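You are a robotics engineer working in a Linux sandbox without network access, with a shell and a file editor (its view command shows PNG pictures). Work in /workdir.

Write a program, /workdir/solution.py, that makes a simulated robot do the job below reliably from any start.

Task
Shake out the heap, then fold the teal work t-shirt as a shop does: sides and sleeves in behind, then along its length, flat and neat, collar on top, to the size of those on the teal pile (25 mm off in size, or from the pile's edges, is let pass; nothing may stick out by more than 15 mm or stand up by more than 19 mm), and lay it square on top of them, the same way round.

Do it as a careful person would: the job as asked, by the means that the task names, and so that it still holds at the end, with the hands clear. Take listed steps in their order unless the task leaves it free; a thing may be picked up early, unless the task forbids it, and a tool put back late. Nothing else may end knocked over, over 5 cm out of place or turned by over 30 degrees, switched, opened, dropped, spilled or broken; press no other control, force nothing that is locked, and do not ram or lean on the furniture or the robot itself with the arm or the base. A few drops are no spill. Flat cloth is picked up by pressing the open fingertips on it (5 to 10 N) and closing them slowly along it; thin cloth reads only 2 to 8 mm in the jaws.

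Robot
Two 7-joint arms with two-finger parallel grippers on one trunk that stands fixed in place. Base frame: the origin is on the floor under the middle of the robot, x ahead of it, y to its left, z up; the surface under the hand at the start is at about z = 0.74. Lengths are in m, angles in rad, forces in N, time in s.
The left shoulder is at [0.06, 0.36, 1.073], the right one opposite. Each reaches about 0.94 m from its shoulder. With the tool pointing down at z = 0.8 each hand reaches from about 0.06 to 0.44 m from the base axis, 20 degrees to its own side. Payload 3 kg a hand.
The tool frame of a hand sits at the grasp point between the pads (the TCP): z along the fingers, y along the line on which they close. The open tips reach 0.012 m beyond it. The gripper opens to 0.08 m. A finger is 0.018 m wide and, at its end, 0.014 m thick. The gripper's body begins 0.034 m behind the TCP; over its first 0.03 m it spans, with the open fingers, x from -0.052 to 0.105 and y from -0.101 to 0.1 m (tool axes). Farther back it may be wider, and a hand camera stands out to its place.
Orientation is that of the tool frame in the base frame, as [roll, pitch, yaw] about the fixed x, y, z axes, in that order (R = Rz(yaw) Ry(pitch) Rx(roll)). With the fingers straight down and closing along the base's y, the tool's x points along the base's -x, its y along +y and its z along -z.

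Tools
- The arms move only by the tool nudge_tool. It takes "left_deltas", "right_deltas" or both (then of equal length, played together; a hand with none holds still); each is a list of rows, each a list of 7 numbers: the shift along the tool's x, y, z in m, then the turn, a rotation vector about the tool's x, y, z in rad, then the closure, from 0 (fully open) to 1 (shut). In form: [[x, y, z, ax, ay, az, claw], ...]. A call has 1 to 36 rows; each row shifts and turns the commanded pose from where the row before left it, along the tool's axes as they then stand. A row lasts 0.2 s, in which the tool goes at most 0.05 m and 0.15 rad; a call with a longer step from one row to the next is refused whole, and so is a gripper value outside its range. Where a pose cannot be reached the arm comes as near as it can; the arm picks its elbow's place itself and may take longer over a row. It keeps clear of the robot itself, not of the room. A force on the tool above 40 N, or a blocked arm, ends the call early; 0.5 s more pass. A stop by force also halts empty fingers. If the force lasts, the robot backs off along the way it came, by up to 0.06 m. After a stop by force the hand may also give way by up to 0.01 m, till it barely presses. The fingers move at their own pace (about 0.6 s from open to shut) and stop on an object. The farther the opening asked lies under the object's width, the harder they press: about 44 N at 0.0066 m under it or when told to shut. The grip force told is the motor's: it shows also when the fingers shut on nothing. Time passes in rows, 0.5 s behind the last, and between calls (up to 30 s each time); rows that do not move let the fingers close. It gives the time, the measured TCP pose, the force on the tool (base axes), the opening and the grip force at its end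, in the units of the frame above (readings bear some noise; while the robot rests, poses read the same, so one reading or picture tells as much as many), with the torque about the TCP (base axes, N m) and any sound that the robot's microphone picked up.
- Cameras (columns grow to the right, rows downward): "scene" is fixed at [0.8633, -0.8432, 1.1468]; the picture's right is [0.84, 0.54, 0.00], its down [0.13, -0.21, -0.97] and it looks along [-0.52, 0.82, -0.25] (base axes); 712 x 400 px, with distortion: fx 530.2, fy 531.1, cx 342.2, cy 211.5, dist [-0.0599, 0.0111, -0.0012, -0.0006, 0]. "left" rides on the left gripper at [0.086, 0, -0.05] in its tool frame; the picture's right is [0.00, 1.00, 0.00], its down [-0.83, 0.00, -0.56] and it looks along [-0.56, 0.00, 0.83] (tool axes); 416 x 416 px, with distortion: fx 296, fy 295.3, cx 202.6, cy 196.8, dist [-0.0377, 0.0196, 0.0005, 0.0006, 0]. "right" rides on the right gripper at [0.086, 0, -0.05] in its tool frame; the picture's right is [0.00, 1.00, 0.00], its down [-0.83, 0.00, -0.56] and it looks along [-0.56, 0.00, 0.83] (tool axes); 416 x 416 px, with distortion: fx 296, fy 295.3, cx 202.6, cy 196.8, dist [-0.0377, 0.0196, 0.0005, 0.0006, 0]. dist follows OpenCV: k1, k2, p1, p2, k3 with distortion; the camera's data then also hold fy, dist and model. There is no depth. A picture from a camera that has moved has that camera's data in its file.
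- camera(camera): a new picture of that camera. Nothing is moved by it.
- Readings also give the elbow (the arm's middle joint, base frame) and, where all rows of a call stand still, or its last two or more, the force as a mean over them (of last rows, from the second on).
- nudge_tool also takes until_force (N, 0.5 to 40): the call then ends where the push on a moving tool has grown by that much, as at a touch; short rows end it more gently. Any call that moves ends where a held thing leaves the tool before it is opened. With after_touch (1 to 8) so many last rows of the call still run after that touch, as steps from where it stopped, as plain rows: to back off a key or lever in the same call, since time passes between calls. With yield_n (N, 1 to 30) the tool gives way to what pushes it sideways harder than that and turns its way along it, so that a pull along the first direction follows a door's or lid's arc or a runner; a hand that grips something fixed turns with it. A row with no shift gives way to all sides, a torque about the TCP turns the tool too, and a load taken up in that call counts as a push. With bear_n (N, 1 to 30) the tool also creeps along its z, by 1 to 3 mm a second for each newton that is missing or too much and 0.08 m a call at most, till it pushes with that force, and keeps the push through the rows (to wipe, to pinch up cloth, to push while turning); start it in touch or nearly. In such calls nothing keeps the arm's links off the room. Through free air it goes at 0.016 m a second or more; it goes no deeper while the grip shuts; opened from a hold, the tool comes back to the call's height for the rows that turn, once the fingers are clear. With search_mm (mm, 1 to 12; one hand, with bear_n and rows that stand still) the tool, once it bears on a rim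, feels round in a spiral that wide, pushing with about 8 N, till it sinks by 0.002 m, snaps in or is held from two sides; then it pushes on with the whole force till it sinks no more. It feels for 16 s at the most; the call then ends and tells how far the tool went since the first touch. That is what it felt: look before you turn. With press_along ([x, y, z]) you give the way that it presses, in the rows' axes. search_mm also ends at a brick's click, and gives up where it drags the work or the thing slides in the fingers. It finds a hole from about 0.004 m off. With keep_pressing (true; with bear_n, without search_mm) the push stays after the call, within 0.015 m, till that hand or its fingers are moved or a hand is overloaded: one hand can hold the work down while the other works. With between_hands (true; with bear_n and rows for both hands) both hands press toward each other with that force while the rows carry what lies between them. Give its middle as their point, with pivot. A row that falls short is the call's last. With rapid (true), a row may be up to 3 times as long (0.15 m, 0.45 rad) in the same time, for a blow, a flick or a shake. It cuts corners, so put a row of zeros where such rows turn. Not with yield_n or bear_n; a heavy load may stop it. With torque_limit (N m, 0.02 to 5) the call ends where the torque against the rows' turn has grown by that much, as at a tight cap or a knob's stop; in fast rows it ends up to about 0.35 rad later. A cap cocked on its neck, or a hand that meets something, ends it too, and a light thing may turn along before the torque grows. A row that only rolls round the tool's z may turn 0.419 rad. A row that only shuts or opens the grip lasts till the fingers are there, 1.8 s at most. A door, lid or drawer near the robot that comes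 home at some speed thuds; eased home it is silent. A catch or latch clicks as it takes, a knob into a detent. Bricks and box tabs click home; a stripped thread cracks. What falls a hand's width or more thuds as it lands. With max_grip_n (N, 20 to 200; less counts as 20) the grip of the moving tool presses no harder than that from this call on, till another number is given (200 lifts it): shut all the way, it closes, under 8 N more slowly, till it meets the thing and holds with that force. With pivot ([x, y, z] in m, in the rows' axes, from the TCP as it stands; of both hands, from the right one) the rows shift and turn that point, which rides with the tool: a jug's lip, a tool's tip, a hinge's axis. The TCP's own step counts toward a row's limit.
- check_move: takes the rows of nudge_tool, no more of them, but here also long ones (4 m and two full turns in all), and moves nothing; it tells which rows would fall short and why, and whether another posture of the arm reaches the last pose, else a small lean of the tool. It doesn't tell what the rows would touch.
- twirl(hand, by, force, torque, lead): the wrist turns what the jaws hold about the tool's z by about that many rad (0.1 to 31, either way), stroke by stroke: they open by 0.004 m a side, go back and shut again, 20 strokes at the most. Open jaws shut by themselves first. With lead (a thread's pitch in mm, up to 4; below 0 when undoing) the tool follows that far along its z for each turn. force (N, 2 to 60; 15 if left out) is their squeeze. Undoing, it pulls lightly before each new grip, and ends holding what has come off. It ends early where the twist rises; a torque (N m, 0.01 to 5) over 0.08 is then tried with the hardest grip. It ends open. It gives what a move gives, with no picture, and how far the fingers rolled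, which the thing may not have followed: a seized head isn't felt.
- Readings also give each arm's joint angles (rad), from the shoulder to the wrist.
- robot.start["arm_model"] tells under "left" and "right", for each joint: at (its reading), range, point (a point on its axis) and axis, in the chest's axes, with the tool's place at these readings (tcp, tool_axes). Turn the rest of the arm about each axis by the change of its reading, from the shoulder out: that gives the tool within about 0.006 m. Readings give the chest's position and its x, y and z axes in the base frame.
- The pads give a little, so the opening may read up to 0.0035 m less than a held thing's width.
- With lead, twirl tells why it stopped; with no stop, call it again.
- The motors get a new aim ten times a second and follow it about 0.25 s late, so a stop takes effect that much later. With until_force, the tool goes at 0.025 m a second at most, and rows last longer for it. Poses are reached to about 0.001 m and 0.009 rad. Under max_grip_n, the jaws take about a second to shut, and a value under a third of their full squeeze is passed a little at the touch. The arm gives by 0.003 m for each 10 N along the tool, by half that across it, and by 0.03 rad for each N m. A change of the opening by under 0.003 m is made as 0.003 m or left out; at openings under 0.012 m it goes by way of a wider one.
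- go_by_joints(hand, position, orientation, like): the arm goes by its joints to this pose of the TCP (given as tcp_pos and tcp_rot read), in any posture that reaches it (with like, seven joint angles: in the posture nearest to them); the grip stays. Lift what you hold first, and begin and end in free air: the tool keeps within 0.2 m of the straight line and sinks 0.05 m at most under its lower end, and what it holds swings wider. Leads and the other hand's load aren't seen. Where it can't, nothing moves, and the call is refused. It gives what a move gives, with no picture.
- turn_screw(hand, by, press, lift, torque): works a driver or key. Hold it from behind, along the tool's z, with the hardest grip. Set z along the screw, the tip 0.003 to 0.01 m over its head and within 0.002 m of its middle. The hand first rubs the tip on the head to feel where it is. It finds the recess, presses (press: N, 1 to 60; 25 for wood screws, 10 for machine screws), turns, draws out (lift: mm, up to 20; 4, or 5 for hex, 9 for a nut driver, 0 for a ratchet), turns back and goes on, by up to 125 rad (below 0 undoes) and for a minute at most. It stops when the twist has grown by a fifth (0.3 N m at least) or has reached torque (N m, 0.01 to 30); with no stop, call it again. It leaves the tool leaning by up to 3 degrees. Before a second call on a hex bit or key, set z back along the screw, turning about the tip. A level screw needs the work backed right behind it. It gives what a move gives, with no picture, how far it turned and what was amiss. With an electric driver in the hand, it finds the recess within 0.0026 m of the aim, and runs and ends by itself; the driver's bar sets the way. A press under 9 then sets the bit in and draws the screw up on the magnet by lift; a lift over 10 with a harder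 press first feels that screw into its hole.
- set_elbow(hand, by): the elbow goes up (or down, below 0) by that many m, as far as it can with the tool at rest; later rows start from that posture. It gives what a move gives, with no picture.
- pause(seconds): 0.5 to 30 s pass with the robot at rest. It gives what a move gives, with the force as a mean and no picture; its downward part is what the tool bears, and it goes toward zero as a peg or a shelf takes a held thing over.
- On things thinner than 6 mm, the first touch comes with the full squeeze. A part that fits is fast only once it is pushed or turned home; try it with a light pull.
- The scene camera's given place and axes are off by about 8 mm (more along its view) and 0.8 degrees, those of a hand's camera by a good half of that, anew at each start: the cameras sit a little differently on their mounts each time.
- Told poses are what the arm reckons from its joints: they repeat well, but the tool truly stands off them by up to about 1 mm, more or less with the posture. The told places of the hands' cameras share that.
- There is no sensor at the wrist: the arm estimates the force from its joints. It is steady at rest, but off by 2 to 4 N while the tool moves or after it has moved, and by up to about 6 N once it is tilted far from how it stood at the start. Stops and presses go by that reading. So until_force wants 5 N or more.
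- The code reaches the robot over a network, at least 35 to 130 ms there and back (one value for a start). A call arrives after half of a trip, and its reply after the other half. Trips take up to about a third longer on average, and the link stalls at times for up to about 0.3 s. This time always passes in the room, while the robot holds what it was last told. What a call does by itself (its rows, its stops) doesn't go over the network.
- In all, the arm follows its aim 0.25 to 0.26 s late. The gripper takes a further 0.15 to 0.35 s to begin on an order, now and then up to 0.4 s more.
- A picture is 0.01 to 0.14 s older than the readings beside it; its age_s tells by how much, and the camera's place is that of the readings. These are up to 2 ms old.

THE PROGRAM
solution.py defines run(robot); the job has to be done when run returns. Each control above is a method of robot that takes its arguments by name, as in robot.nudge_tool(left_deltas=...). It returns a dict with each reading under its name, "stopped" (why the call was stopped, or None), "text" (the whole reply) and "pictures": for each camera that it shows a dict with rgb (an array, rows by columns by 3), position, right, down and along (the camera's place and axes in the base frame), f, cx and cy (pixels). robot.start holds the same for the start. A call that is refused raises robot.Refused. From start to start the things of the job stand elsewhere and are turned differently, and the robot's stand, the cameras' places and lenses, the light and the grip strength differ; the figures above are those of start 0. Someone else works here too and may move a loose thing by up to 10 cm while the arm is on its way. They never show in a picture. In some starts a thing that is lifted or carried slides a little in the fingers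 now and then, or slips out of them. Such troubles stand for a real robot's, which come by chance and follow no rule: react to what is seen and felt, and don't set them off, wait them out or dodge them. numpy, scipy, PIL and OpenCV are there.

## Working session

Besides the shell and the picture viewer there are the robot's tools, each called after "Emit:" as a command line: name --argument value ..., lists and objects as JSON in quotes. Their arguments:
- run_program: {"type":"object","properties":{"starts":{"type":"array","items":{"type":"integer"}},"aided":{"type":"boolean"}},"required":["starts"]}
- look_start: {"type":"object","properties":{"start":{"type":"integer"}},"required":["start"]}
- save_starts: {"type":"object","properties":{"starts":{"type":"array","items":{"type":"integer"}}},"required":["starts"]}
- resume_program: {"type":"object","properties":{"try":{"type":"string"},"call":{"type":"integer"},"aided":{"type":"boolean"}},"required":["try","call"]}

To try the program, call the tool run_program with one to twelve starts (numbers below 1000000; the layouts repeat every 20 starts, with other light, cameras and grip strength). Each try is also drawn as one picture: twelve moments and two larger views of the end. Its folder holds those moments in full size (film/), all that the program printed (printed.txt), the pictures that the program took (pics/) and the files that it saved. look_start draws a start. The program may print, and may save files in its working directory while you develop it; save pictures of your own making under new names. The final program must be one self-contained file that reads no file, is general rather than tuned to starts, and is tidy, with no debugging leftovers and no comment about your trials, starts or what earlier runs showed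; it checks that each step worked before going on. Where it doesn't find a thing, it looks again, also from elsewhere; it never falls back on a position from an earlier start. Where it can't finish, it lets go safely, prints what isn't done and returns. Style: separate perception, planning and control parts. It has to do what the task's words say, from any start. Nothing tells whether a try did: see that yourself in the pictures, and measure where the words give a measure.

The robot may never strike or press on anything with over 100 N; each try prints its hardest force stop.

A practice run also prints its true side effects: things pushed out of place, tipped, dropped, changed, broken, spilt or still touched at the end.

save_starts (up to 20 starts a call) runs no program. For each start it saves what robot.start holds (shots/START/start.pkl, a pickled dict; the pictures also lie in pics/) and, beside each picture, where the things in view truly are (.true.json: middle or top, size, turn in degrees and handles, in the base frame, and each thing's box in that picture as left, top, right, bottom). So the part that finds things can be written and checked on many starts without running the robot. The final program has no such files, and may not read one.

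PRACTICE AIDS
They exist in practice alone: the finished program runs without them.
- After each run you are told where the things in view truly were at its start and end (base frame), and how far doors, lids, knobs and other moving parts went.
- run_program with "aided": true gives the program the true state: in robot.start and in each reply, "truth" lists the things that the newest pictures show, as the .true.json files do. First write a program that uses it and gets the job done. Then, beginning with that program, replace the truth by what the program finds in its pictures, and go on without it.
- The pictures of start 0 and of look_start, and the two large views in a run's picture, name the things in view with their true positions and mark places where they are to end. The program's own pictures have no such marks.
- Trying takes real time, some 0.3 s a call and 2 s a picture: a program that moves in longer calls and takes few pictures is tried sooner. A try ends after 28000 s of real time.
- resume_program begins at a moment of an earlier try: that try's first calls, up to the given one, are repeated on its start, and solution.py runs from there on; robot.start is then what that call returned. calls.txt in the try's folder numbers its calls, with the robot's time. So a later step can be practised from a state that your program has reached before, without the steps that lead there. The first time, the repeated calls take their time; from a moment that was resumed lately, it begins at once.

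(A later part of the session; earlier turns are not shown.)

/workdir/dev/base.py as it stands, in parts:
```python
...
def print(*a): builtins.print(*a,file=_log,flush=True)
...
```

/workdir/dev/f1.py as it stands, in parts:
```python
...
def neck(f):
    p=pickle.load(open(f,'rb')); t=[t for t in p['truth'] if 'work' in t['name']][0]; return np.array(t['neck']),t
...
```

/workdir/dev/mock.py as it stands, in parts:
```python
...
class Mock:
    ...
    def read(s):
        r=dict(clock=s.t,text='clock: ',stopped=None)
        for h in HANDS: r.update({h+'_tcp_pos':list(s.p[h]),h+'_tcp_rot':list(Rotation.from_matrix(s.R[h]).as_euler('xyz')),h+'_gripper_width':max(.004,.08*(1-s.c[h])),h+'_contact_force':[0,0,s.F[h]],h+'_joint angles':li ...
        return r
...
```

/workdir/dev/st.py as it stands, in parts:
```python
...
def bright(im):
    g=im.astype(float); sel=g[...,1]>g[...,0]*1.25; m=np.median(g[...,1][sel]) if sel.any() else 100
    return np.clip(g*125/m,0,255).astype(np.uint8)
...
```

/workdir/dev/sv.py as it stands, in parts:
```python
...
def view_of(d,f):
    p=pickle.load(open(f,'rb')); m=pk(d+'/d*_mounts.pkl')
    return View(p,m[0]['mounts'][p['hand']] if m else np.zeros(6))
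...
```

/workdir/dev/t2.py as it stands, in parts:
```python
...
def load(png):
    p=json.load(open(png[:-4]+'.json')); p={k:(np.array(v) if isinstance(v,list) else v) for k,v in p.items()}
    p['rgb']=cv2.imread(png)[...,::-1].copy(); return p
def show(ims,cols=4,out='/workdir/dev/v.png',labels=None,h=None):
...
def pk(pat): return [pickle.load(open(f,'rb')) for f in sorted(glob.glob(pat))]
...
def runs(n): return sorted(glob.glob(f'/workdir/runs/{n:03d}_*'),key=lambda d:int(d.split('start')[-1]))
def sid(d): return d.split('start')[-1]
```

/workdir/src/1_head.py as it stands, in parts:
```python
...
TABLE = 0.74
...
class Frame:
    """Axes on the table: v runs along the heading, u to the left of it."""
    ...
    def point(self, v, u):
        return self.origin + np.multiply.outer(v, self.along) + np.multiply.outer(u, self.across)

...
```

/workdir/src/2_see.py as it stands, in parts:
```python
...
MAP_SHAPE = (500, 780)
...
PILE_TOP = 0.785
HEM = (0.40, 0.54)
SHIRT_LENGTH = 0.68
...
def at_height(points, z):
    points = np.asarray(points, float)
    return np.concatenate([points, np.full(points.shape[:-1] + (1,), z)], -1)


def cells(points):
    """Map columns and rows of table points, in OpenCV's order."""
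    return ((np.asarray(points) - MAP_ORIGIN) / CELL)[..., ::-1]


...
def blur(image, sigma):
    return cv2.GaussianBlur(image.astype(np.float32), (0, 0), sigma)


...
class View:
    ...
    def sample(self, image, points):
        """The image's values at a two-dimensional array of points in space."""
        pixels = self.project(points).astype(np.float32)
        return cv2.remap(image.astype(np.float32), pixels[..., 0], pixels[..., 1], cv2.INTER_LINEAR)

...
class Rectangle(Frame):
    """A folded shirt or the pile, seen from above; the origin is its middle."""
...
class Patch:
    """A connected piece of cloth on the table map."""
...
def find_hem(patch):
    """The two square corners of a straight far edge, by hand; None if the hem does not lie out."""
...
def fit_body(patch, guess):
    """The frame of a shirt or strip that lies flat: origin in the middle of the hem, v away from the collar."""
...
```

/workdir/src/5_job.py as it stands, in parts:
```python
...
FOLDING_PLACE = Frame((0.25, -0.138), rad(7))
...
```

```bash
cd /workdir; echo ==101; grep -v "NOTE" runs/039_start101/log.txt | awk '/turn_onto_pile/{c++} c>=4' | awk '/\* packet/{p=1} p' | cut -c1-190 | head -75; echo ==108; grep -v NOTE runs/039_start108/log.txt | awk '/\* returned/{p=1} p' | cut -c1-190 | tail -n +1 | head -90
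```

```text
==101
  * packet [ 0.578 -0.119] 8.015 0.366 0.280 {left: 0.080, right: -0.080}
#284 pinch<turn_onto_pile t=704.1 real=3413  
    l p=[ 0.548 -0.038  0.763] F=[0.0, -1.4, 5.1] w=0.0397 q=[0.1, 0.8, 0.6, 2.0, 0.9, 0.1, -1.9] 
    r p=[ 0.572 -0.202  0.762] F=[-0.7, -0.3, 2.8] w=0.04 q=[-0.2, 0.6, 0.5, 2.2, -0.6, 0.5, -1.0]
#285 touch_down<pinch t=705.5 real=3422  
    l p=[ 0.548 -0.039  0.762] F=[-1.4, -0.8, 9.8] w=0.0398 q=[0.1, 0.8, 0.6, 2.0, 0.9, 0.1, -1.9] 
    r p=[ 0.573 -0.202  0.761] F=[-0.1, -2.1, 7.3] w=0.0401 q=[-0.2, 0.6, 0.5, 2.2, -0.6, 0.5, -1.0]
#286 pinch<turn_onto_pile t=711.0 real=3455  
    l p=[ 0.549 -0.04   0.763] F=[-0.4, -0.7, 8.7] w=0.0054 q=[0.1, 0.8, 0.6, 2.0, 0.9, 0.1, -1.9] 
    r p=[ 0.572 -0.201  0.761] F=[1.6, 0.7, 7.1] w=0.0078 q=[-0.2, 0.6, 0.4, 2.2, -0.6, 0.5, -1.0]
#287 carry<turn_onto_pile t=718.1 real=3504  
    l p=[ 0.69  -0.331  1.183] F=[0.2, -1.1, -0.8] w=0.0044 q=[1.0, 1.2, -0.5, 0.4, -0.6, 0.4, -0.3] 
    r p=[ 0.726 -0.491  1.183] F=[-0.6, -0.8, 0.9] w=0.007 q=[1.6, -0.8, -1.6, 2.2, 0.2, -0.3, -2.6]
#288 carry<turn_onto_pile t=723.5 real=3549  
    l p=[ 0.313 -0.402  0.825] F=[2.2, 0.2, 4.2] w=0.004 q=[1.2, 1.0, 0.1, 1.5, 0.1, 0.1, -0.3] 
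    r p=[ 0.343 -0.564  0.824] F=[2.3, 0.8, 1.4] w=0.007 q=[1.7, -0.1, -2.4, 2.9, -0.1, 0.2, -2.3]
#289 let_go<turn_onto_pile t=726.4 real=3563  
    l p=[ 0.312 -0.402  0.923] F=[0.9, -0.4, 0.0] w=0.0499 q=[1.0, 0.8, 0.3, 1.6, -0.3, 0.2, 0.1] 
    r p=[ 0.343 -0.564  0.924] F=[0.5, 1.2, -1.8] w=0.0495 q=[1.9, 0.4, -2.4, 2.9, 0.4, 0.7, -2.7]
#290 withdraw<stack t=731.1 real=3565  
    r p=[ 0.551 -0.622  1.098] F=[-0.2, 0.5, -1.1] w=0.0495 q=[1.7, -0.0, -2.2, 2.0, -0.0, 1.2, 0.0]
#291 withdraw<stack t=732.0 real=3565  
    l p=[ 0.312 -0.403  0.923] F=[0.7, -1.0, 0.8] w=0.0499 q=[1.0, 0.8, 0.3, 1.6, -0.3, 0.2, 0.1]
#292 withdraw<stack t=732.7 real=3566  
    l p=[ 0.311 -0.403  0.924] F=[0.5, -1.0, 0.8] w=0.0499 q=[1.0, 0.8, 0.3, 1.6, -0.3, 0.2, 0.1]
#293 withdraw<stack t=733.5 real=3566  
    l p=[ 0.312 -0.403  0.923] F=[0.4, -1.1, 0.9] w=0.0499 q=[1.0, 0.8, 0.3, 1.6, -0.3, 0.2, 0.1]
#294 withdraw<stack t=734.3 real=3567  
    l p=[ 0.312 -0.403  0.923] F=[0.4, -1.0, 0.9] w=0.0499 q=[1.0, 0.8, 0.3, 1.6, -0.3, 0.2, 0.1]
#295 withdraw<stack t=735.0 real=3568  
    l p=[ 0.312 -0.403  0.923] F=[0.5, -0.8, 0.8] w=0.0499 q=[1.0, 0.8, 0.3, 1.6, -0.3, 0.2, 0.1]
#296 withdraw<stack t=735.8 real=3568  
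    l p=[ 0.311 -0.403  0.923] F=[0.5, -0.9, 0.8] w=0.0499 q=[1.0, 0.8, 0.3, 1.6, -0.3, 0.2, 0.1]
#297 withdraw<stack t=736.6 real=3569  
    l p=[ 0.312 -0.403  0.923] F=[0.5, -0.9, 0.9] w=0.0499 q=[1.0, 0.8, 0.3, 1.6, -0.3, 0.2, 0.1]
#298 withdraw<stack t=737.4 real=3569  
    l p=[ 0.312 -0.403  0.923] F=[0.5, -1.0, 0.8] w=0.0499 q=[1.0, 0.8, 0.3, 1.6, -0.3, 0.2, 0.1]
#299 withdraw<stack t=738.1 real=3569  
    l p=[ 0.312 -0.403  0.924] F=[0.5, -0.8, 1.0] w=0.0499 q=[1.0, 0.8, 0.3, 1.6, -0.3, 0.2, 0.1]
#300 withdraw<stack t=738.9 real=3570  
    l p=[ 0.312 -0.403  0.924] F=[0.2, -1.0, 0.7] w=0.0499 q=[1.0, 0.8, 0.3, 1.6, -0.3, 0.2, 0.1]
#301 withdraw<stack t=739.7 real=3570  
    l p=[ 0.312 -0.403  0.923] F=[0.5, -1.0, 0.8] w=0.0499 q=[1.0, 0.8, 0.3, 1.6, -0.3, 0.2, 0.1]
#302 withdraw<stack t=740.4 real=3571  
    l p=[ 0.312 -0.403  0.923] F=[0.5, -1.0, 0.7] w=0.0499 q=[1.0, 0.8, 0.3, 1.6, -0.3, 0.2, 0.1]
#303 withdraw<stack t=741.2 real=3571  
    l p=[ 0.312 -0.403  0.923] F=[0.3, -1.1, 0.9] w=0.0499 q=[1.0, 0.8, 0.3, 1.6, -0.3, 0.2, 0.1]
  * SHORT left 0.606 [ 0.4    0.1    1.25  -0.653  0.    -0.     0.375]
  * unwind right [1.731, -0.016, -2.217, 1.986, -0.016, 1.152, 0.010]
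#304 look_at_pile<inspect t=742.5 real=3572  
    l p=[ 0.312 -0.403  0.923] F=[0.8, -1.1, 1.2] w=0.0499 q=[1.0, 0.8, 0.3, 1.6, -0.3, 0.2, 0.1] 
    r p=[ 0.55  -0.604  1.102] F=[0.0, 1.0, 0.0] w=0.0525 q=[1.7, -0.0, -2.2, 2.0, -0.0, 1.2, 0.0]
#305 look_at_pile<inspect t=744.0 real=3573  
    l p=[ 0.312 -0.401  0.925] F=[1.0, -1.1, 1.1] w=0.0499 q=[1.0, 0.8, 0.3, 1.6, -0.3, 0.2, 0.1] 
    r p=[ 0.551 -0.586  1.105] F=[1.4, 0.4, -0.2] w=0.0555 q=[1.8, -0.0, -2.2, 2.0, -0.1, 1.3, 0.0]
#306 look_at_pile<inspect t=745.5 real=3574  
    l p=[ 0.312 -0.399  0.926] F=[0.7, -0.6, 0.6] w=0.0499 q=[1.0, 0.8, 0.3, 1.6, -0.3, 0.2, 0.1] 
    r p=[ 0.552 -0.568  1.109] F=[1.3, 0.8, 0.2] w=0.0555 q=[1.8, -0.0, -2.1, 1.9, -0.1, 1.3, 0.0]
#307 look_at_pile<inspect t=746.3 real=3575 stopped in row 2 (left hand): the arm was blocked (arm near the other arm); the commanded pose is now the measured one 
    l p=[ 0.312 -0.398  0.926] F=[0.4, -0.5, 0.8] w=0.0499 q=[1.0, 0.8, 0.3, 1.6, -0.3, 0.2, 0.1] 
    r p=[ 0.552 -0.567  1.109] F=[-0.5, 1.3, -1.4] w=0.0595 q=[1.8, -0.0, -2.1, 1.9, -0.1, 1.3, 0.0]
  * TROUBLE stopped in row 2 (left hand): the arm was blocked (arm near the other arm); the commanded pose is now the measured one
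#308 let_go<put_down t=748.8 real=3576  
    l p=[ 0.312 -0.399  0.927] F=[0.2, -0.4, 0.1] w=0.0499 q=[1.0, 0.8, 0.3, 1.6, -0.3, 0.2, 0.1]
#309 let_go<put_down t=749.6 real=3577  
    l p=[ 0.312 -0.399  0.927] F=[0.0, -0.3, 0.1] w=0.0499 q=[1.0, 0.8, 0.3, 1.6, -0.3, 0.2, 0.1]
#310 let_go<put_down t=750.4 real=3577  
    l p=[ 0.312 -0.399  0.927] F=[0.0, 0.0, 0.1] w=0.0499 q=[1.0, 0.8, 0.3, 1.6, -0.3, 0.2, 0.1]
#311 let_go<put_down t=751.1 real=3578  
    l p=[ 0.312 -0.399  0.927] F=[0.0, -0.4, 0.3] w=0.0499 q=[1.0, 0.8, 0.3, 1.6, -0.3, 0.2, 0.1]
  * SHORT left 0.149 [ 0.312 -0.398  1.076 -1.366  0.114 -0.593  0.375]
  * FAULTS [the shirt does not lie folded on the pile]
#312 look_at_pile<inspect t=752.0 real=3579  
    l p=[ 0.312 -0.398  0.927] F=[-0.1, -0.8, 0.9] w=0.0499 q=[1.0, 0.8, 0.3, 1.6, -0.3, 0.2, 0.1] 
    r p=[ 0.552 -0.554  1.112] F=[1.1, 0.1, 0.3] w=0.0595 q=[1.8, -0.0, -2.1, 1.9, -0.2, 1.4, 0.0]
==108
  * returned [5.214 3.019] 0.069
#187 survey<open_out t=428.3 real=2391  
    l p=[0.47  0.012 1.351] F=[-1.5, -2.6, 0.5] w=0.0794 q=[0.4, 0.1, 0.3, 1.2, 0.3, 2.0, 0.7] 
    r p=[ 0.468 -0.422  1.349] F=[-1.7, -1.8, -0.5] w=0.0798 q=[0.5, -0.2, -0.5, 1.5, -0.1, 2.1, -0.1]
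  * unwind right [0.503, -0.183, -0.525, 1.477, -0.138, 2.105, -0.056]
#188 unwind<survey t=430.5 real=2393  
    r p=[ 0.469 -0.421  1.349] F=[-2.8, -0.6, -0.7] w=0.0798 q=[-0.3, -0.2, 0.2, 1.5, -0.1, 2.1, -0.2]
#189 camera left
#190 camera right
  * shirt [ 0.49  -0.645] -2.027 0.050
  * tip right [ 0.51  -0.118] [0.024 1.   ]
#191 pinch<pinch_tip t=434.8 real=2402  
    r p=[ 0.509 -0.097  0.764] F=[-1.7, -0.9, 4.6] w=0.0498 q=[0.2, 0.6, 0.3, 2.3, -0.4, 0.4, 0.9]
#192 touch_down<pinch t=436.2 real=2412  
    r p=[ 0.509 -0.097  0.763] F=[-2.1, -1.4, 6.7] w=0.0498 q=[0.2, 0.6, 0.3, 2.3, -0.4, 0.4, 0.9]
#193 pinch<pinch_tip t=441.8 real=2452  
    r p=[ 0.509 -0.096  0.762] F=[-2.5, 2.3, 6.5] w=0.0062 q=[0.2, 0.6, 0.3, 2.3, -0.4, 0.4, 0.9]
#194 hang<take_sleeves t=445.7 real=2477  
    l p=[0.46  0.052 1.323] F=[-0.7, -2.6, -0.6] w=0.0794 q=[0.3, -0.1, 0.2, 1.5, 0.3, 1.7, 0.4] 
    r p=[0.528 0.004 1.04 ] F=[-1.6, 1.2, -1.4] w=0.0053 q=[0.0, 0.1, 0.7, 2.1, -0.2, 0.9, 0.2]
#195 hang<take_sleeves t=446.4 real=2480 stopped in row 1 (left hand): the arm was blocked (arm near the other arm); the commanded pose is now the measured one 
    l p=[0.46  0.052 1.323] F=[-0.7, -2.5, -0.6] w=0.0794 q=[0.3, -0.1, 0.2, 1.5, 0.3, 1.7, 0.4] 
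    r p=[0.528 0.004 1.04 ] F=[-1.7, 1.1, -1.6] w=0.0053 q=[0.0, 0.1, 0.7, 2.1, -0.2, 0.9, 0.2]
  * TROUBLE stopped in row 1 (left hand): the arm was blocked (arm near the other arm); the commanded pose is now the measured one
#196 carry<put_down t=449.7 real=2500  
    l p=[0.466 0.051 1.321] F=[-1.0, -2.4, 0.5] w=0.0794 q=[0.3, -0.1, 0.2, 1.5, 0.3, 1.7, 0.4] 
    r p=[ 0.529 -0.021  1.063] F=[-2.0, 0.8, -2.4] w=0.0053 q=[-0.8, 0.7, 1.6, 2.0, -0.8, 1.2, 0.6]
#197 carry<put_down t=450.7 real=2507  
    l p=[0.475 0.048 1.319] F=[-1.2, -2.1, 0.2] w=0.0794 q=[0.3, -0.1, 0.2, 1.5, 0.3, 1.7, 0.4] 
    r p=[ 0.531 -0.046  1.089] F=[-1.3, 0.2, -1.7] w=0.0053 q=[-0.9, 0.6, 1.7, 2.0, -0.7, 1.2, 0.6]
#198 carry<put_down t=451.5 real=2512  
    l p=[0.475 0.049 1.319] F=[-0.8, -2.4, 0.4] w=0.0794 q=[0.3, -0.1, 0.2, 1.5, 0.3, 1.7, 0.4] 
    r p=[ 0.531 -0.046  1.088] F=[-1.6, 0.4, -1.6] w=0.0053 q=[-0.9, 0.6, 1.7, 2.0, -0.7, 1.2, 0.6]
#199 carry<put_down t=452.2 real=2516 stopped in row 1 (left hand): the arm was blocked (arm near the other arm); the commanded pose is now the measured one 
    l p=[0.475 0.049 1.319] F=[-0.9, -2.3, 0.5] w=0.0794 q=[0.3, -0.1, 0.2, 1.5, 0.3, 1.7, 0.4] 
    r p=[ 0.531 -0.046  1.088] F=[-1.6, 0.1, -1.6] w=0.0053 q=[-0.9, 0.6, 1.7, 2.0, -0.7, 1.2, 0.6]
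#200 let_go<put_down t=454.8 real=2534  
    r p=[ 0.532 -0.046  1.09 ] F=[-1.0, -0.7, -1.9] w=0.0496 q=[-0.7, 1.1, 1.8, 2.0, -1.1, 1.6, 0.8]
#201 let_go<put_down t=455.6 real=2538  
    r p=[ 0.532 -0.046  1.09 ] F=[-1.0, -0.5, -1.8] w=0.0496 q=[-0.7, 1.1, 1.8, 2.0, -1.1, 1.6, 0.8]
#202 let_go<put_down t=456.4 real=2539  
    r p=[ 0.532 -0.046  1.09 ] F=[-1.1, -0.7, -1.9] w=0.0496 q=[-0.7, 1.1, 1.8, 2.0, -1.1, 1.6, 0.8]
#203 let_go<put_down t=457.2 real=2540  
    r p=[ 0.532 -0.046  1.09 ] F=[-0.9, -0.7, -1.9] w=0.0496 q=[-0.7, 1.1, 1.8, 2.0, -1.1, 1.6, 0.8]
  * SHORT right 0.148 [ 0.531 -0.046  1.238  0.481  0.1    0.039  0.375]
  * FAULTS [the shirt does not lie folded on the pile]
#204 survey<open_out t=459.3 real=2541  
    l p=[0.474 0.044 1.322] F=[-0.4, -2.3, 0.6] w=0.0794 q=[0.3, -0.0, 0.2, 1.5, 0.3, 1.8, 0.5] 
    r p=[ 0.532 -0.046  1.09 ] F=[-0.9, -0.5, -1.8] w=0.0526 q=[-0.7, 1.1, 1.8, 2.0, -1.1, 1.6, 0.8]
#205 survey<open_out t=460.7 real=2543  
    l p=[0.473 0.041 1.326] F=[0.4, -1.9, -0.8] w=0.0794 q=[0.3, -0.0, 0.2, 1.4, 0.3, 1.8, 0.5] 
    r p=[ 0.532 -0.046  1.09 ] F=[-1.0, -0.3, -1.9] w=0.0556 q=[-0.7, 1.1, 1.8, 2.0, -1.1, 1.6, 0.8]
#206 survey<open_out t=462.0 real=2543  
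    l p=[0.473 0.038 1.328] F=[-0.8, -2.5, 0.1] w=0.0794 q=[0.3, -0.0, 0.2, 1.4, 0.3, 1.8, 0.5] 
    r p=[ 0.532 -0.046  1.09 ] F=[-1.0, -0.3, -1.8] w=0.0586 q=[-0.7, 1.1, 1.8, 2.0, -1.1, 1.6, 0.8]
#207 survey<open_out t=463.3 real=2545  
    l p=[0.473 0.035 1.33 ] F=[-0.4, -1.3, 0.2] w=0.0794 q=[0.3, 0.0, 0.2, 1.4, 0.3, 1.8, 0.5] 
    r p=[ 0.531 -0.048  1.092] F=[-0.7, -0.3, -1.0] w=0.0616 q=[-0.7, 1.1, 1.8, 2.0, -1.1, 1.6, 0.8]
#208 survey<open_out t=464.7 real=2546  
    l p=[0.473 0.033 1.332] F=[-0.1, -1.0, 0.9] w=0.0794 q=[0.3, 0.0, 0.3, 1.4, 0.3, 1.8, 0.5] 
    r p=[ 0.53  -0.051  1.094] F=[-0.6, -0.4, 0.5] w=0.0646 q=[-0.8, 1.1, 1.8, 2.0, -1.1, 1.6, 0.8]
#209 survey<open_out t=466.0 real=2547  
    l p=[0.472 0.032 1.333] F=[-0.8, -1.7, 0.9] w=0.0794 q=[0.3, 0.0, 0.3, 1.4, 0.3, 1.8, 0.6] 
    r p=[ 0.53  -0.052  1.095] F=[-1.6, -0.8, 0.0] w=0.0676 q=[-0.8, 1.1, 1.8, 2.0, -1.1, 1.6, 0.8]
#210 survey<open_out t=467.3 real=2548  
    l p=[0.472 0.032 1.333] F=[-0.8, -1.7, 0.9] w=0.0794 q=[0.3, 0.0, 0.3, 1.4, 0.3, 1.8, 0.6] 
    r p=[ 0.53  -0.052  1.095] F=[-1.6, -0.7, 0.2] w=0.0706 q=[-0.8, 1.1, 1.8, 2.0, -1.1, 1.6, 0.8]
#211 survey<open_out t=468.7 real=2549  
    l p=[0.472 0.032 1.333] F=[-0.8, -1.8, 1.0] w=0.0794 q=[0.3, 0.0, 0.3, 1.4, 0.3, 1.8, 0.6] 
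    r p=[ 0.53  -0.052  1.095] F=[-1.5, -0.8, 0.2] w=0.0736 q=[-0.8, 1.1, 1.8, 2.0, -1.1, 1.6, 0.8]
#212 survey<open_out t=470.0 real=2550  
    l p=[0.472 0.032 1.333] F=[-0.8, -1.7, 1.0] w=0.0794 q=[0.3, 0.0, 0.3, 1.4, 0.3, 1.8, 0.6] 
    r p=[ 0.53  -0.052  1.095] F=[-1.6, -0.9, 0.0] w=0.0766 q=[-0.8, 1.1, 1.8, 2.0, -1.1, 1.6, 0.8]
#213 survey<open_out t=471.3 real=2551  
    l p=[0.472 0.026 1.338] F=[-1.5, -2.3, 0.2] w=0.0794 q=[0.3, 0.1, 0.3, 1.3, 0.3, 1.9, 0.6] 
    r p=[ 0.529 -0.061  1.101] F=[-2.0, -0.9, -0.5] w=0.0796 q=[-0.8, 1.1, 1.9, 2.0, -1.1, 1.6, 0.8]
  * SHORT left 0.020 [ 0.47   0.011  1.35   0.    -0.26  -0.155  0.   ]
  * SHORT right 0.441 [ 0.469 -0.422  1.348 -0.    -0.283 -0.031  0.   ]
  * TROUBLE the right hand did not get to its place
  * FAULTS [the shirt does not lie folded on the pile]
#214 survey<open_out t=472.2 real=2552  
    l p=[0.472 0.025 1.339] F=[-1.4, -2.5, -0.3] w=0.0794 q=[0.3, 0.1, 0.3, 1.3, 0.3, 1.9, 0.6] 
    r p=[ 0.529 -0.063  1.101] F=[-1.7, -0.4, -0.5] w=0.0796 q=[-0.8, 1.1, 1.9, 2.0, -1.1, 1.6, 0.8]
#215 survey<open_out t=473.0 real=2553  
    l p=[0.471 0.023 1.34 ] F=[0.0, -1.5, 0.6] w=0.0794 q=[0.3, 0.1, 0.3, 1.3, 0.3, 1.9, 0.6] 
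    r p=[ 0.529 -0.063  1.101] F=[-1.5, -0.7, -0.7] w=0.0796 q=[-0.8, 1.1, 1.9, 2.0, -1.1, 1.6, 0.8]
#216 survey<open_out t=475.9 real=2555  
    l p=[0.472 0.022 1.342] F=[-0.3, -1.2, 0.2] w=0.0794 q=[-0.6, 0.6, 1.7, 1.3, -0.3, 1.9, 1.0] 
    r p=[ 0.529 -0.063  1.101] F=[-1.1, -0.4, 0.1] w=0.0796 q=[-0.8, 1.1, 1.9, 2.0, -1.1, 1.6, 0.8]
#217 survey<open_out t=477.2 real=2556  
```

```bash
cd /workdir; cat dev/sv.py | head -40; cat dev/t2.py; ls runs/039_start107/ | grep -E "lay_diagonal|survey" | tr '\n' ' '; grep -E "camera|\* (diagonal|hem|length fold)" runs/039_start107/log.txt | cut -c1-60 | tail -42
```

```text
# sv.py RUN TAG INDEX [cols] [starts..]: k-th look of that tag of each start, with marks
exec(open('/workdir/dev/t2.py').read())
def view_of(d,f):
    p=pickle.load(open(f,'rb')); m=pk(d+'/d*_mounts.pkl')
    return View(p,m[0]['mounts'][p['hand']] if m else np.zeros(6))
if __name__=='__main__':
    n=int(sys.argv[1]); tag=sys.argv[2]; k=int(sys.argv[3]); cols=int(sys.argv[4]) if len(sys.argv)>4 else 4
    ims=[];lab=[]
    for d in runs(n):
        if sys.argv[5:] and sid(d) not in sys.argv[5:]: continue
        fs=sorted(glob.glob(d+f'/p*_{tag}*.pkl'))
        if k>=len(fs) or not fs: continue
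        f=fs[k]; c=int(os.path.basename(f)[1:4])
        lines=[];marks=[]
        for g in pk(d+f'/d{c:03d}_*')+pk(d+f'/d{c+1:03d}_*'):
            lines+=[g[x] for x in ('fit',) if x in g]; marks+=list(g.get('marks',[]))
        ims.append(top(view_of(d,f),(.18,1.0,-.58,.3),res=.0027,lines=lines,marks=marks)); lab.append(sid(d))
    show(ims,cols,labels=lab)
import json,glob,os,sys,pickle
for _f in sorted(glob.glob('/workdir/src/[1-8]*.py')): exec(compile(open(_f).read(),_f,'exec'))
np.set_printoptions(precision=3,suppress=True,linewidth=200)
def dbg(*a,**k): pass
def load(png):
    p=json.load(open(png[:-4]+'.json')); p={k:(np.array(v) if isinstance(v,list) else v) for k,v in p.items()}
    p['rgb']=cv2.imread(png)[...,::-1].copy(); return p
def show(ims,cols=4,out='/workdir/dev/v.png',labels=None,h=None):
    if h: ims=[cv2.resize(i,(int(i.shape[1]*h/i.shape[0]),h),interpolation=cv2.INTER_AREA if h<i.shape[0] else cv2.INTER_CUBIC) for i in ims]
    H=max(i.shape[0] for i in ims);W=max(i.shape[1] for i in ims); cols=min(cols,len(ims))
    M=np.zeros((H*((len(ims)+cols-1)//cols),W*cols,3),np.uint8)
    for k,i in enumerate(ims):
        if i.ndim==2: i=np.dstack([i]*3)
        M[k//cols*H:k//cols*H+i.shape[0],k%cols*W:k%cols*W+i.shape[1]]=i
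        if labels: cv2.putText(M,str(labels[k]),(k%cols*W+4,k//cols*H+i.shape[0]-6),0,.5,(255,255,0),1,cv2.LINE_AA)
    cv2.imwrite(out,M[...,::-1])
def pk(pat): return [pickle.load(open(f,'rb')) for f in sorted(glob.glob(pat))]
def top(pic,box=(.2,1.0,-.6,.3),res=.002,z=.745,lines=[],marks=[],grid=True):
    v=pic if isinstance(pic,View) else View(pic); x0,x1,y0,y1=box
    X,Y=np.meshgrid(np.arange(x0,x1,res),np.arange(y0,y1,res),indexing='ij')
    uv=v.project(np.dstack([X,Y,0*X+z])).astype(np.float32)
    im=cv2.remap(v.rgb,uv[...,0],uv[...,1],cv2.INTER_CUBIC)
    px=lambda P:np.round((np.asarray(P)[...,1::-1]-[y0,x0])/res*8).astype(np.int32)
    if grid:
        for x in np.arange(np.ceil(x0*10)/10,x1-res,.1):
            r=int(round((x-x0)/res)); im[r:r+1,::8]=255; cv2.putText(im,'%.1f'%x,(0,r),0,.35,(255,255,0))
        for y in np.arange(np.ceil(y0*10)/10,y1-res,.1):
            c=int(round((y-y0)/res)); im[::8,c:c+1]=255; cv2.putText(im,'%.1f'%y,(c,10),0,.35,(255,255,0))
    for k,l in enumerate(lines): cv2.polylines(im,[px(l)],True,[(255,0,0),(255,255,0),(255,0,255)][k%3],1,cv2.LINE_AA,3)
    for m in marks: cv2.circle(im,tuple(map(int,px(m))),32,(255,0,255),2,cv2.LINE_AA,3)
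    return im
def runs(n): return sorted(glob.glob(f'/workdir/runs/{n:03d}_*'),key=lambda d:int(d.split('start')[-1]))
def sid(d): return d.split('start')[-1]
p014_survey_left.pkl p015_survey_right.pkl p019_survey_left.pkl p020_survey_right.pkl p036_lay_diagonal_left.pkl p042_survey_left.pkl p043_survey_right.pkl p058_lay_diagonal_left.pkl p068_survey_left.pkl p069_survey_right.pkl p080_survey_left.pkl p081_survey_right.pkl p097_survey_left.pkl p098_survey_right.pkl p112_survey_left.pkl p113_survey_right.pkl p121_survey_left.pkl p122_survey_right.pkl p133_survey_left.pkl p134_survey_right.pkl p202_survey_left.pkl p203_survey_right.pkl p218_survey_left.pkl p219_survey_right.pkl p244_lay_diagonal_right.pkl p262_lay_diagonal_left.pkl p274_survey_left.pkl p275_survey_right.pkl p286_survey_left.pkl p287_survey_right.pkl p304_survey_left.pkl p305_survey_right.pkl p320_survey_left.pkl p321_survey_right.pkl p329_survey_left.pkl p330_survey_right.pkl p341_survey_left.pkl p342_survey_right.pkl #202 camera left
#203 camera right
#215 camera right
#218 camera left
#219 camera right
#224 camera left
#226 camera left
#233 camera right
#235 camera right
#244 camera right
  * diagonal left True False right
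#252 camera left
#254 camera left
#262 camera left
  * diagonal right True True left
#274 camera left
#275 camera right
  * hem? 0.452 1.052 0.012 0.000
  * hem {left: [0.749 0.061], right: [ 0.696 -0.388]}
#286 camera left
#287 camera right
  * hem? 0.435 1.017 0.008 0.000
#304 camera left
#305 camera right
#320 camera left
#321 camera right
  * length fold -0.318 -0.085
#329 camera left
#330 camera right
#341 camera left
#342 camera right
#352 camera right
#354 camera right
#356 camera right
#358 camera right
#360 camera right
#379 camera right
#381 camera right
#383 camera right
#385 camera right
#387 camera right
#400 camera right
```

```bash
cd /workdir; cat > /tmp/a.py <<'E'
exec(open('/workdir/dev/st.py').read().split("if __name__=='__main__':\n    n=")[0])
d='/workdir/runs/039_start107'; ims=[];lab=[]
for f in ['p058_lay_diagonal_left','p068_survey_left','p080_survey_left','p133_survey_left','p262_lay_diagonal_left','p274_survey_left','p286_survey_left','p341_survey_left']:
    ims.append(bright(top(view_of(d,f'{d}/{f}.pkl'),(.15,.98,-.52,.28),res=.002,grid=False))); lab.append(f)
show(ims,4,labels=lab)
E
python3 /tmp/a.py
```

```text
(no output)
```

View /workdir/dev/v.png

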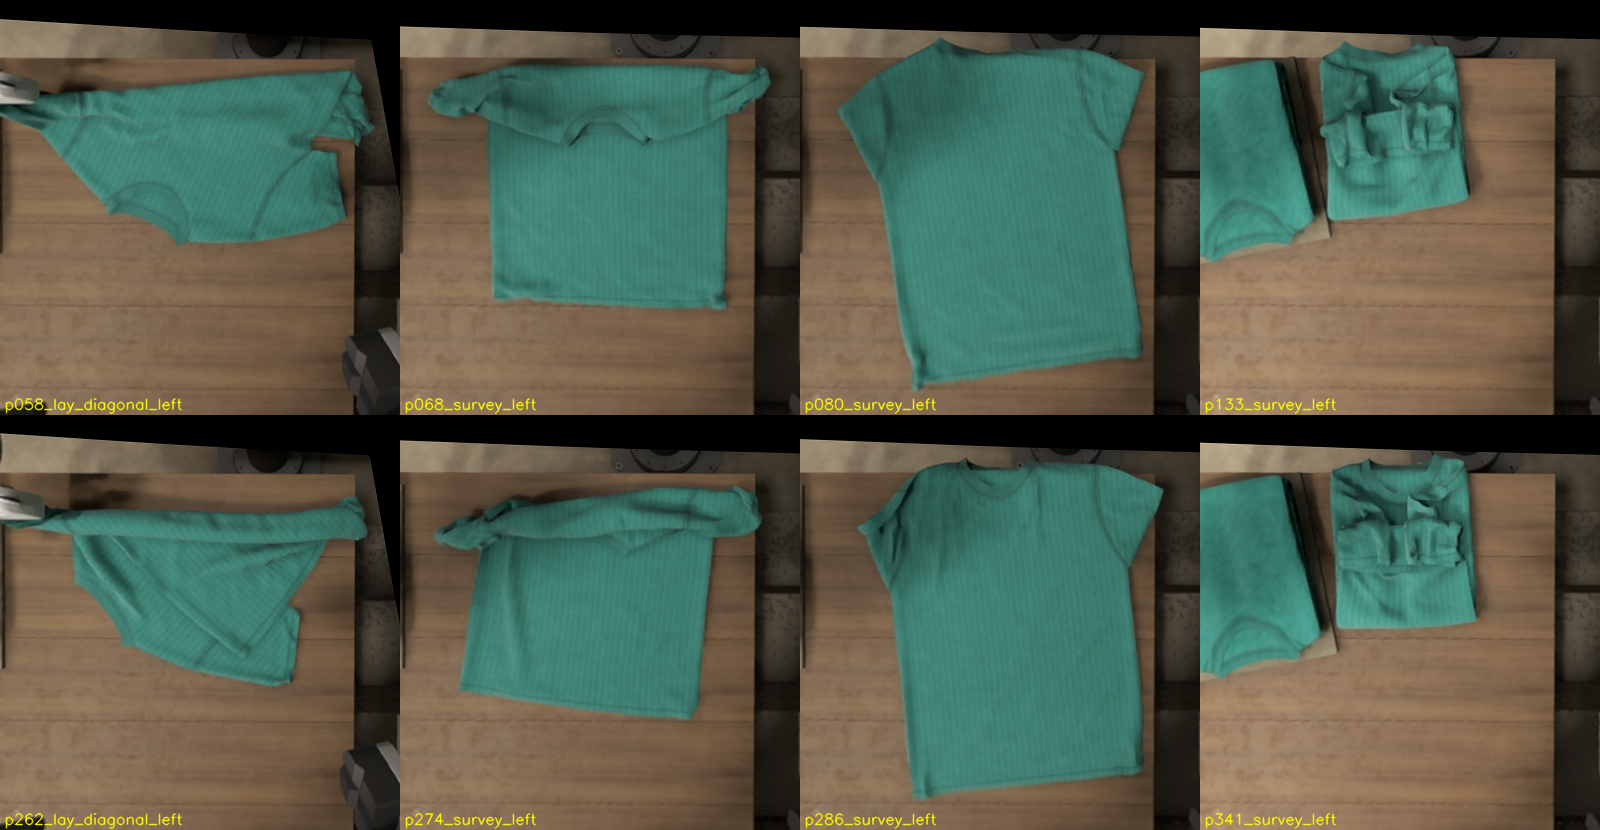

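```bash
cd /workdir; cat > /tmp/b.py <<'E'
exec(open('/workdir/dev/st.py').read().split("if __name__=='__main__':\n    n=")[0])
# collect flat-shirt views (survey with find_hem true and long body) with truth-based face
out=[]
for n in range(14,40):
  for d in runs(n):
    if not os.path.exists(d+'/log.txt') or not pk(d+'/d*_mounts.pkl'): continue
    for f in sorted(glob.glob(d+'/p*_survey_left.pkl')):
        c=int(os.path.basename(f)[1:4]); g=f'{d}/p{c+1:03d}_survey_right.pkl'; S=pk(f'{d}/d{c+1:03d}_*_shirt.pkl')
        if not S or not os.path.exists(g): continue
        m=np.zeros(MAP_SHAPE,np.uint8); cv2.fillPoly(m,[np.round(cells(S[0]['shirt'])).astype(np.int32)],1); p=Patch(m>0)
        if p.area<.27 or not find_hem(p): continue
        try: b=fit_body(p,FOLDING_PLACE)
        except Trouble: continue
        if b.length<.58 or not HEM[0]<b.width<HEM[1]: continue
        t=[q for q in pickle.load(open(f,'rb')).get('truth') or [] if 'work' in q['name']]
        face=None if not t else int(np.sign(t[0]['own_corners'][0][1]-t[0]['own_corners'][1][1]))
        out.append((d,f,g,(b.origin,b.turn,b.length,b.width),face)); print(d[-13:],c,face,round(b.length,3),np.round(b.point(-b.length,0),3),flush=True)
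pickle.dump(out,open('/tmp/flat.pkl','wb'))
E
python3 /tmp/b.py | awk '{print}' | column -c 200 | head -80
```

```text
bash: column: command not found
```

```bash
cd /workdir; timeout 560 python3 /tmp/b.py > /tmp/flat.txt 2>&1; wc -l /tmp/flat.txt; awk '{print $3}' /tmp/flat.txt | sort | uniq -c; tail -30 /tmp/flat.txt
```

```text
64 /tmp/flat.txt
     48 1
     16 None
s/032_start76 58 1 0.678 [ 0.209 -0.158]
s/032_start77 59 1 0.679 [ 0.215 -0.177]
s/038_start82 59 1 0.682 [ 0.204 -0.147]
s/038_start85 59 1 0.68 [ 0.216 -0.152]
s/038_start87 57 1 0.68 [ 0.221 -0.173]
s/038_start89 58 1 0.676 [ 0.213 -0.171]
s/038_start90 59 1 0.677 [ 0.212 -0.166]
s/038_start91 57 1 0.675 [ 0.225 -0.167]
s/038_start93 58 1 0.672 [ 0.218 -0.168]
s/038_start94 57 1 0.678 [ 0.216 -0.155]
s/038_start95 94 1 0.682 [ 0.206 -0.173]
s/038_start97 60 1 0.683 [ 0.208 -0.178]
s/038_start98 59 1 0.677 [ 0.217 -0.186]
s/038_start99 59 1 0.675 [ 0.217 -0.15 ]
/039_start100 60 None 0.673 [ 0.216 -0.169]
/039_start101 58 None 0.68 [ 0.216 -0.148]
/039_start101 227 None 0.679 [ 0.215 -0.173]
/039_start102 59 None 0.671 [ 0.215 -0.156]
/039_start103 57 None 0.681 [ 0.214 -0.152]
/039_start104 58 None 0.671 [ 0.212 -0.153]
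/039_start105 58 None 0.675 [ 0.217 -0.147]
/039_start106 58 None 0.681 [ 0.214 -0.168]
/039_start106 251 None 0.675 [ 0.217 -0.141]
/039_start107 80 None 0.682 [ 0.215 -0.171]
/039_start107 286 None 0.653 [ 0.236 -0.127]
/039_start108 59 None 0.687 [ 0.208 -0.153]
/039_start109 59 None 0.675 [ 0.226 -0.202]
/039_start109 333 None 0.677 [ 0.216 -0.143]
/039_start110 58 None 0.682 [ 0.214 -0.168]
/039_start111 57 None 0.682 [ 0.21  -0.172]
```

```bash
cd /workdir; cat > /tmp/c.py <<'E'
exec(open('/workdir/dev/st.py').read().split("if __name__=='__main__':\n    n=")[0])
F=pickle.load(open('/tmp/flat.pkl','rb')); ims=[];lab=[]
V_,U_=np.meshgrid(np.arange(-.03,.16,.001),np.arange(-.13,.13,.001),indexing='ij')
def enh(im):
    im=bright(im).astype(float); g=blur(im,12); return np.clip(g+3*(im-g),0,255).astype(np.uint8)
for d,f,g,b,face in [F[-6],F[-7],F[-1]]:
    b=Rectangle(*b); fr=Frame(b.point(-SHIRT_LENGTH,0),b.turn)
    for h in (f,g):
        v=view_of(d,h); ims.append(enh(v.sample(v.rgb,at_height(fr.point(V_,U_),TABLE+.004)))); lab.append(sid(d)+' flat')
for d in runs(39)+runs(38)[:6]:
    R=sorted(glob.glob(d+'/p*_inspect_right.pkl')); L=pk(d+'/d*_laid.pkl'); k=len(L)-1
    if sid(d) in ('101','108','82','89'): k=0
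    p=Rectangle(*L[k]['pile']); v=view_of(d,R[5*k]); fr=Frame(p.point(p.length/2+.008,0),p.turn+np.pi)
    ims.append(enh(v.sample(v.rgb,at_height(fr.point(V_,U_),PILE_TOP+.015)))); lab.append(sid(d))
show(ims,6,labels=lab)
E
python3 /tmp/c.py
```

```text
(no output)
```

View /workdir/dev/v.png

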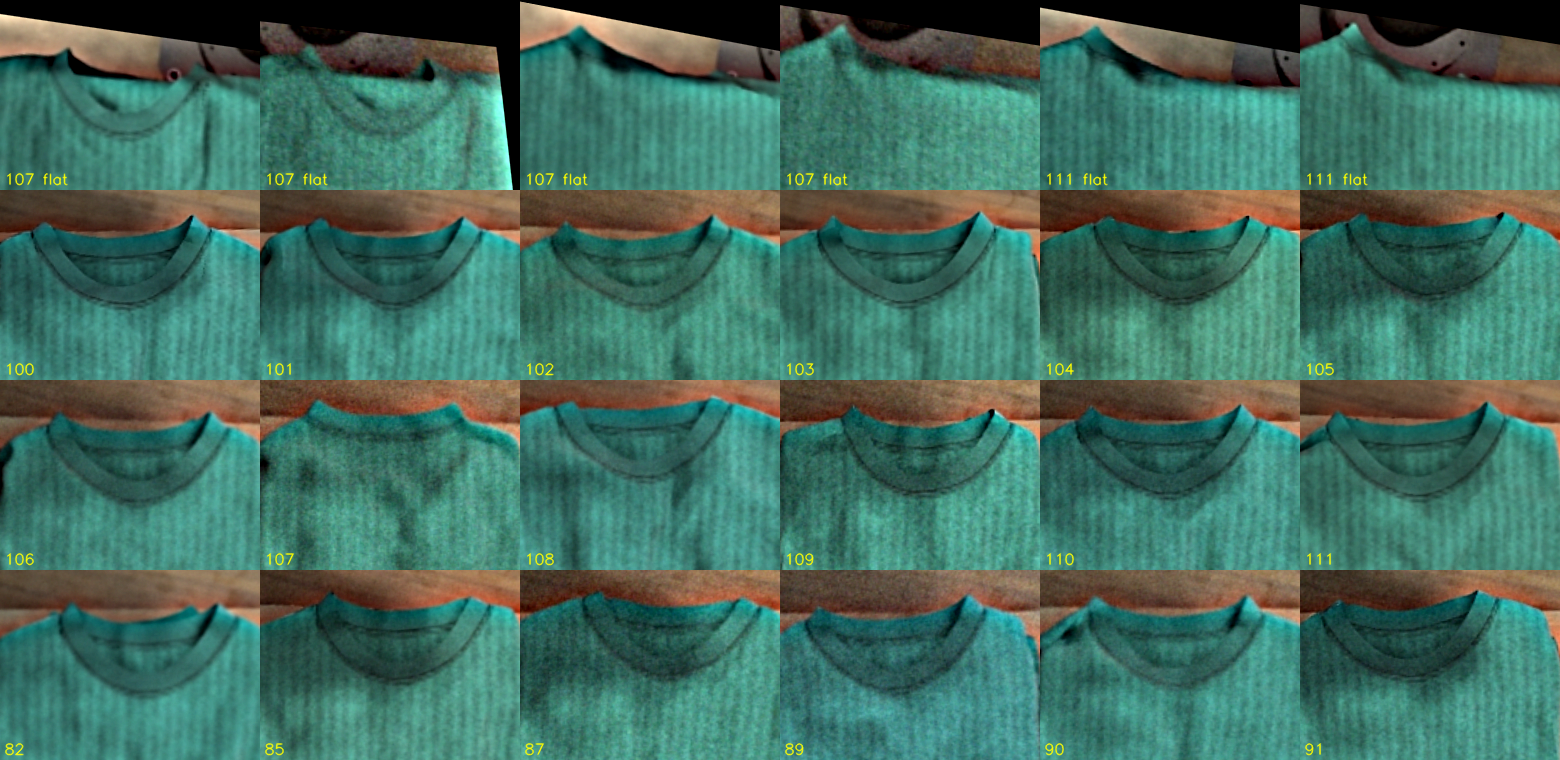

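```bash
cd /workdir; cat > /tmp/d0.py <<'E'
exec(open('/workdir/dev/st.py').read().split("if __name__=='__main__':\n    n=")[0])
V_,U_=np.meshgrid(np.arange(-.0,.15,.001),np.arange(-.14,.14,.001),indexing='ij')
out=[]
def crop(v,fr,z):
    P=at_height(fr.point(V_,U_),z); return v.sample(np.log(v.rgb.mean(2)+8.),P), v.sample(v.cloth,P)
for d,f,g,b,face in pickle.load(open('/tmp/flat.pkl','rb')):
    b=Rectangle(*b); fr=Frame(b.point(-SHIRT_LENGTH,0),b.turn); up='039_start107' in d and 'p286' in f
    out.append(('flat',d[-13:],up,[crop(view_of(d,h),fr,TABLE+.004) for h in (f,g)]))
for d in runs(39)+runs(38):
    R=sorted(glob.glob(d+'/p*_inspect_right.pkl')); L=pk(d+'/d*_laid.pkl'); A=[float(l.split()[-1]) for l in open(d+'/log.txt') if '* laid' in l]
    for k in range(len(L)):
        if A[k]<.05: continue
        p=Rectangle(*L[k]['pile']); fr=Frame(p.point(p.length/2+.008,0),p.turn+np.pi)
        out.append(('pile',d[-13:]+f'.{k}',not(sid(d)=='107' and k>3),[crop(view_of(d,h),fr,PILE_TOP+.012) for h in R[5*k:5*k+5]]))
for n in range(26,40):
  for d in runs(n):
    if not os.path.exists(d+'/log.txt') or not pk(d+'/d*_mounts.pkl'): continue
    log=open(d+'/log.txt').read().splitlines()
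    for f in sorted(glob.glob(d+'/p*_lay_diagonal_*.pkl')):
        c=int(os.path.basename(f)[1:4]); i=[j for j,l in enumerate(log) if l.startswith(f'#{c} camera')][0]; ls=log[i:i+5]
        nl=[l for l in ls if '* neckline' in l]
        if not nl: continue
        x=[float(a) for a in re.findall(r'[-\d.e]+',[l for l in ls if '* collar' in l][0].split('collar')[1])]
        old=float(nl[0].split()[2]); out.append(('diag',d[-13:]+f'.{c} old {old}',old>.055,[crop(view_of(d,f),Frame(x[:2],x[2]),TABLE+.003)]))
pickle.dump(out,open('/tmp/neck.pkl','wb')); print(len(out))
E
python3 /tmp/d0.py; cat > /tmp/d1.py <<'E'
exec(open('/workdir/dev/t2.py').read())
from scipy.ndimage import gaussian_filter
D=pickle.load(open('/tmp/neck.pkl','rb'))
def score(shade,cloth,s1=1.5,s2=5,clip=.02):
    seam=np.clip(gaussian_filter(shade,(s2,1.5))-gaussian_filter(shade,(s1,1.5)),-clip,clip)*(gaussian_filter(cloth,3)>.97)
    u=np.arange(-55,56,2); best=(-1,)
    for k in (7.5,9.5,11.5):
        for t in (-.2,-.1,0,.1,.2):
            rows=np.arange(55,125)[:,None,None]-np.round(k*u**2/1000+t*u).astype(int); cols=140+np.arange(-60,61,2)[:,None]+u
            vals=seam[np.clip(rows,0,149),cols]; s=np.min([p.mean(-1) for p in np.array_split(vals,3,axis=-1)],0)
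            i=np.unravel_index(s.argmax(),s.shape); best=max(best,(round(float(s.max())*1000,1),k,t,55+i[0],2*i[1]-60))
    return best
for kind in ('flat','pile','diag'):
    for up in (True,False):
        r=sorted([([score(*c)[0] for c in cs],n) for k,n,u,cs in D if k==kind and u==up],key=lambda a:np.mean(a[0]))
        print(kind,up,len(r)); 
        for a in (r[:7] if up else r[-7:]): print('   ',a)
        if r: print('    median',np.median([np.mean(a[0]) for a in r]))
E
python3 /tmp/d1.py
```

```text
201
flat True 1
    ([19.6, 17.8], '/039_start107')
    median 18.700000000000003
flat False 63
    ([7.1, 4.0], '/039_start101')
    ([3.0, 8.2], 's/031_start46')
    ([4.4, 6.8], 's/031_start49')
    ([6.5, 5.2], 's/038_start93')
    ([6.2, 5.8], '/039_start109')
    ([5.2, 7.1], '/039_start109')
    ([6.9, 5.5], 's/038_start95')
    median 4.35
pile True 57
    ([10.9, 12.4, 13.7, 7.0, 10.6], '/039_start109.0')
    ([14.2, 14.5, 13.2, 11.2, 11.9], '/039_start109.2')
    ([14.6, 14.9, 13.7, 10.1, 11.8], '/039_start109.1')
    ([19.0, 19.3, 11.8, 8.5, 11.4], 's/038_start90.1')
    ([18.9, 17.7, 10.9, 11.2, 12.5], '/039_start107.0')
    ([18.7, 19.8, 16.5, 7.6, 10.1], '/039_start108.0')
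    ([18.9, 18.5, 12.4, 11.5, 13.4], '/039_start109.4')
    median 18.72
pile False 2
    ([6.5, 5.8, 5.3, 5.0, 5.5], '/039_start107.4')
    ([6.8, 7.4, 4.6, 5.8, 5.2], '/039_start107.5')
    median 5.789999999999999
diag True 71
    ([15.8], 's/030_start25.160 old 0.098')
    ([16.9], 's/038_start85.35 old 0.101')
    ([16.9], '/039_start107.262 old 0.196')
    ([17.2], 's/031_start49.36 old 0.095')
    ([17.3], 's/032_start64.35 old 0.095')
    ([17.4], 's/038_start82.36 old 0.094')
    ([17.4], '/039_start100.36 old 0.089')
    median 19.3
diag False 7
    ([2.4], 's/030_start34.48 old 0.032')
    ([2.7], 's/030_start37.30 old 0.042')
    ([3.7], 's/030_start22.48 old 0.03')
    ([4.0], 's/030_start37.47 old 0.028')
    ([4.9], 's/030_start34.31 old 0.028')
    ([5.0], 's/030_start22.31 old 0.036')
    ([9.3], '/039_start107.244 old 0.05')
    median 4.0
```

```bash
cd /workdir; cat > /tmp/d2.py <<'E'
exec(open('/workdir/dev/t2.py').read())
from scipy.ndimage import gaussian_filter
D=pickle.load(open('/tmp/neck.pkl','rb'))
def score(shade,cloth,s1,s2,clip,half,ks,parts,lo):
    seam=np.clip(gaussian_filter(shade,(s2,1.5))-gaussian_filter(shade,(s1,1.5)),-clip,clip)*(gaussian_filter(cloth,3)>.97)
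    u=np.arange(-half,half+1,2); best=-1
    for k in ks:
        for t in (-.2,-.1,0,.1,.2):
            rows=np.arange(lo,120)[:,None,None]-np.round(k*u**2/1000+t*u).astype(int); cols=140+np.arange(-60,61,2)[:,None]+u
            vals=seam[np.clip(rows,0,149),cols]; s=np.min([p.mean(-1) for p in np.array_split(vals,parts,axis=-1)],0)
            best=max(best,s.max()/clip)
    return best
for o in [(1.5,5,.02,55,(7.5,9.5,11.5),3,55),(1.5,5,.02,55,(7,9,11,13),3,60),(1.5,5,.02,62,(7,9,11,13),3,60),(2,6,.02,55,(7,9,11,13),3,60),(1.5,4,.015,55,(7,9,11,13),3,60),(1.5,5,.03,55,(7,9,11,13),3,60),(1.5,5,.02,55,(7,9,11,13),5,60),(1.2,3.5,.015,55,(7,9,11,13),3,60)]:
    res=[]
    for kind in ('flat','pile','diag'):
        P,N=([np.mean([score(*c,*o) for c in cs[:2]]) for k,n,u,cs in D if k==kind and u==up] for up in (True,False))
        res.append(f'{kind} {min(P):.2f}/{max(N):.2f}')
    print(o,*res,flush=True)
E
python3 /tmp/d2.py
```

```text
(1.5, 5, 0.02, 55, (7.5, 9.5, 11.5), 3, 55) flat 0.93/0.31 pile 0.58/0.36 diag 0.79/0.47
(1.5, 5, 0.02, 55, (7, 9, 11, 13), 3, 60) flat 0.93/0.33 pile 0.54/0.36 diag 0.81/0.46
(1.5, 5, 0.02, 62, (7, 9, 11, 13), 3, 60) flat 0.91/0.30 pile 0.54/0.36 diag 0.66/0.45
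(2, 6, 0.02, 55, (7, 9, 11, 13), 3, 60) flat 0.96/0.33 pile 0.62/0.41 diag 0.84/0.52
(1.5, 4, 0.015, 55, (7, 9, 11, 13), 3, 60) flat 0.90/0.35 pile 0.55/0.38 diag 0.79/0.43
(1.5, 5, 0.03, 55, (7, 9, 11, 13), 3, 60) flat 0.78/0.24 pile 0.45/0.26 diag 0.65/0.35
(1.5, 5, 0.02, 55, (7, 9, 11, 13), 5, 60) flat 0.92/0.29 pile 0.47/0.32 diag 0.71/0.33
(1.2, 3.5, 0.015, 55, (7, 9, 11, 13), 3, 60) flat 0.85/0.34 pile 0.51/0.37 diag 0.73/0.39
```

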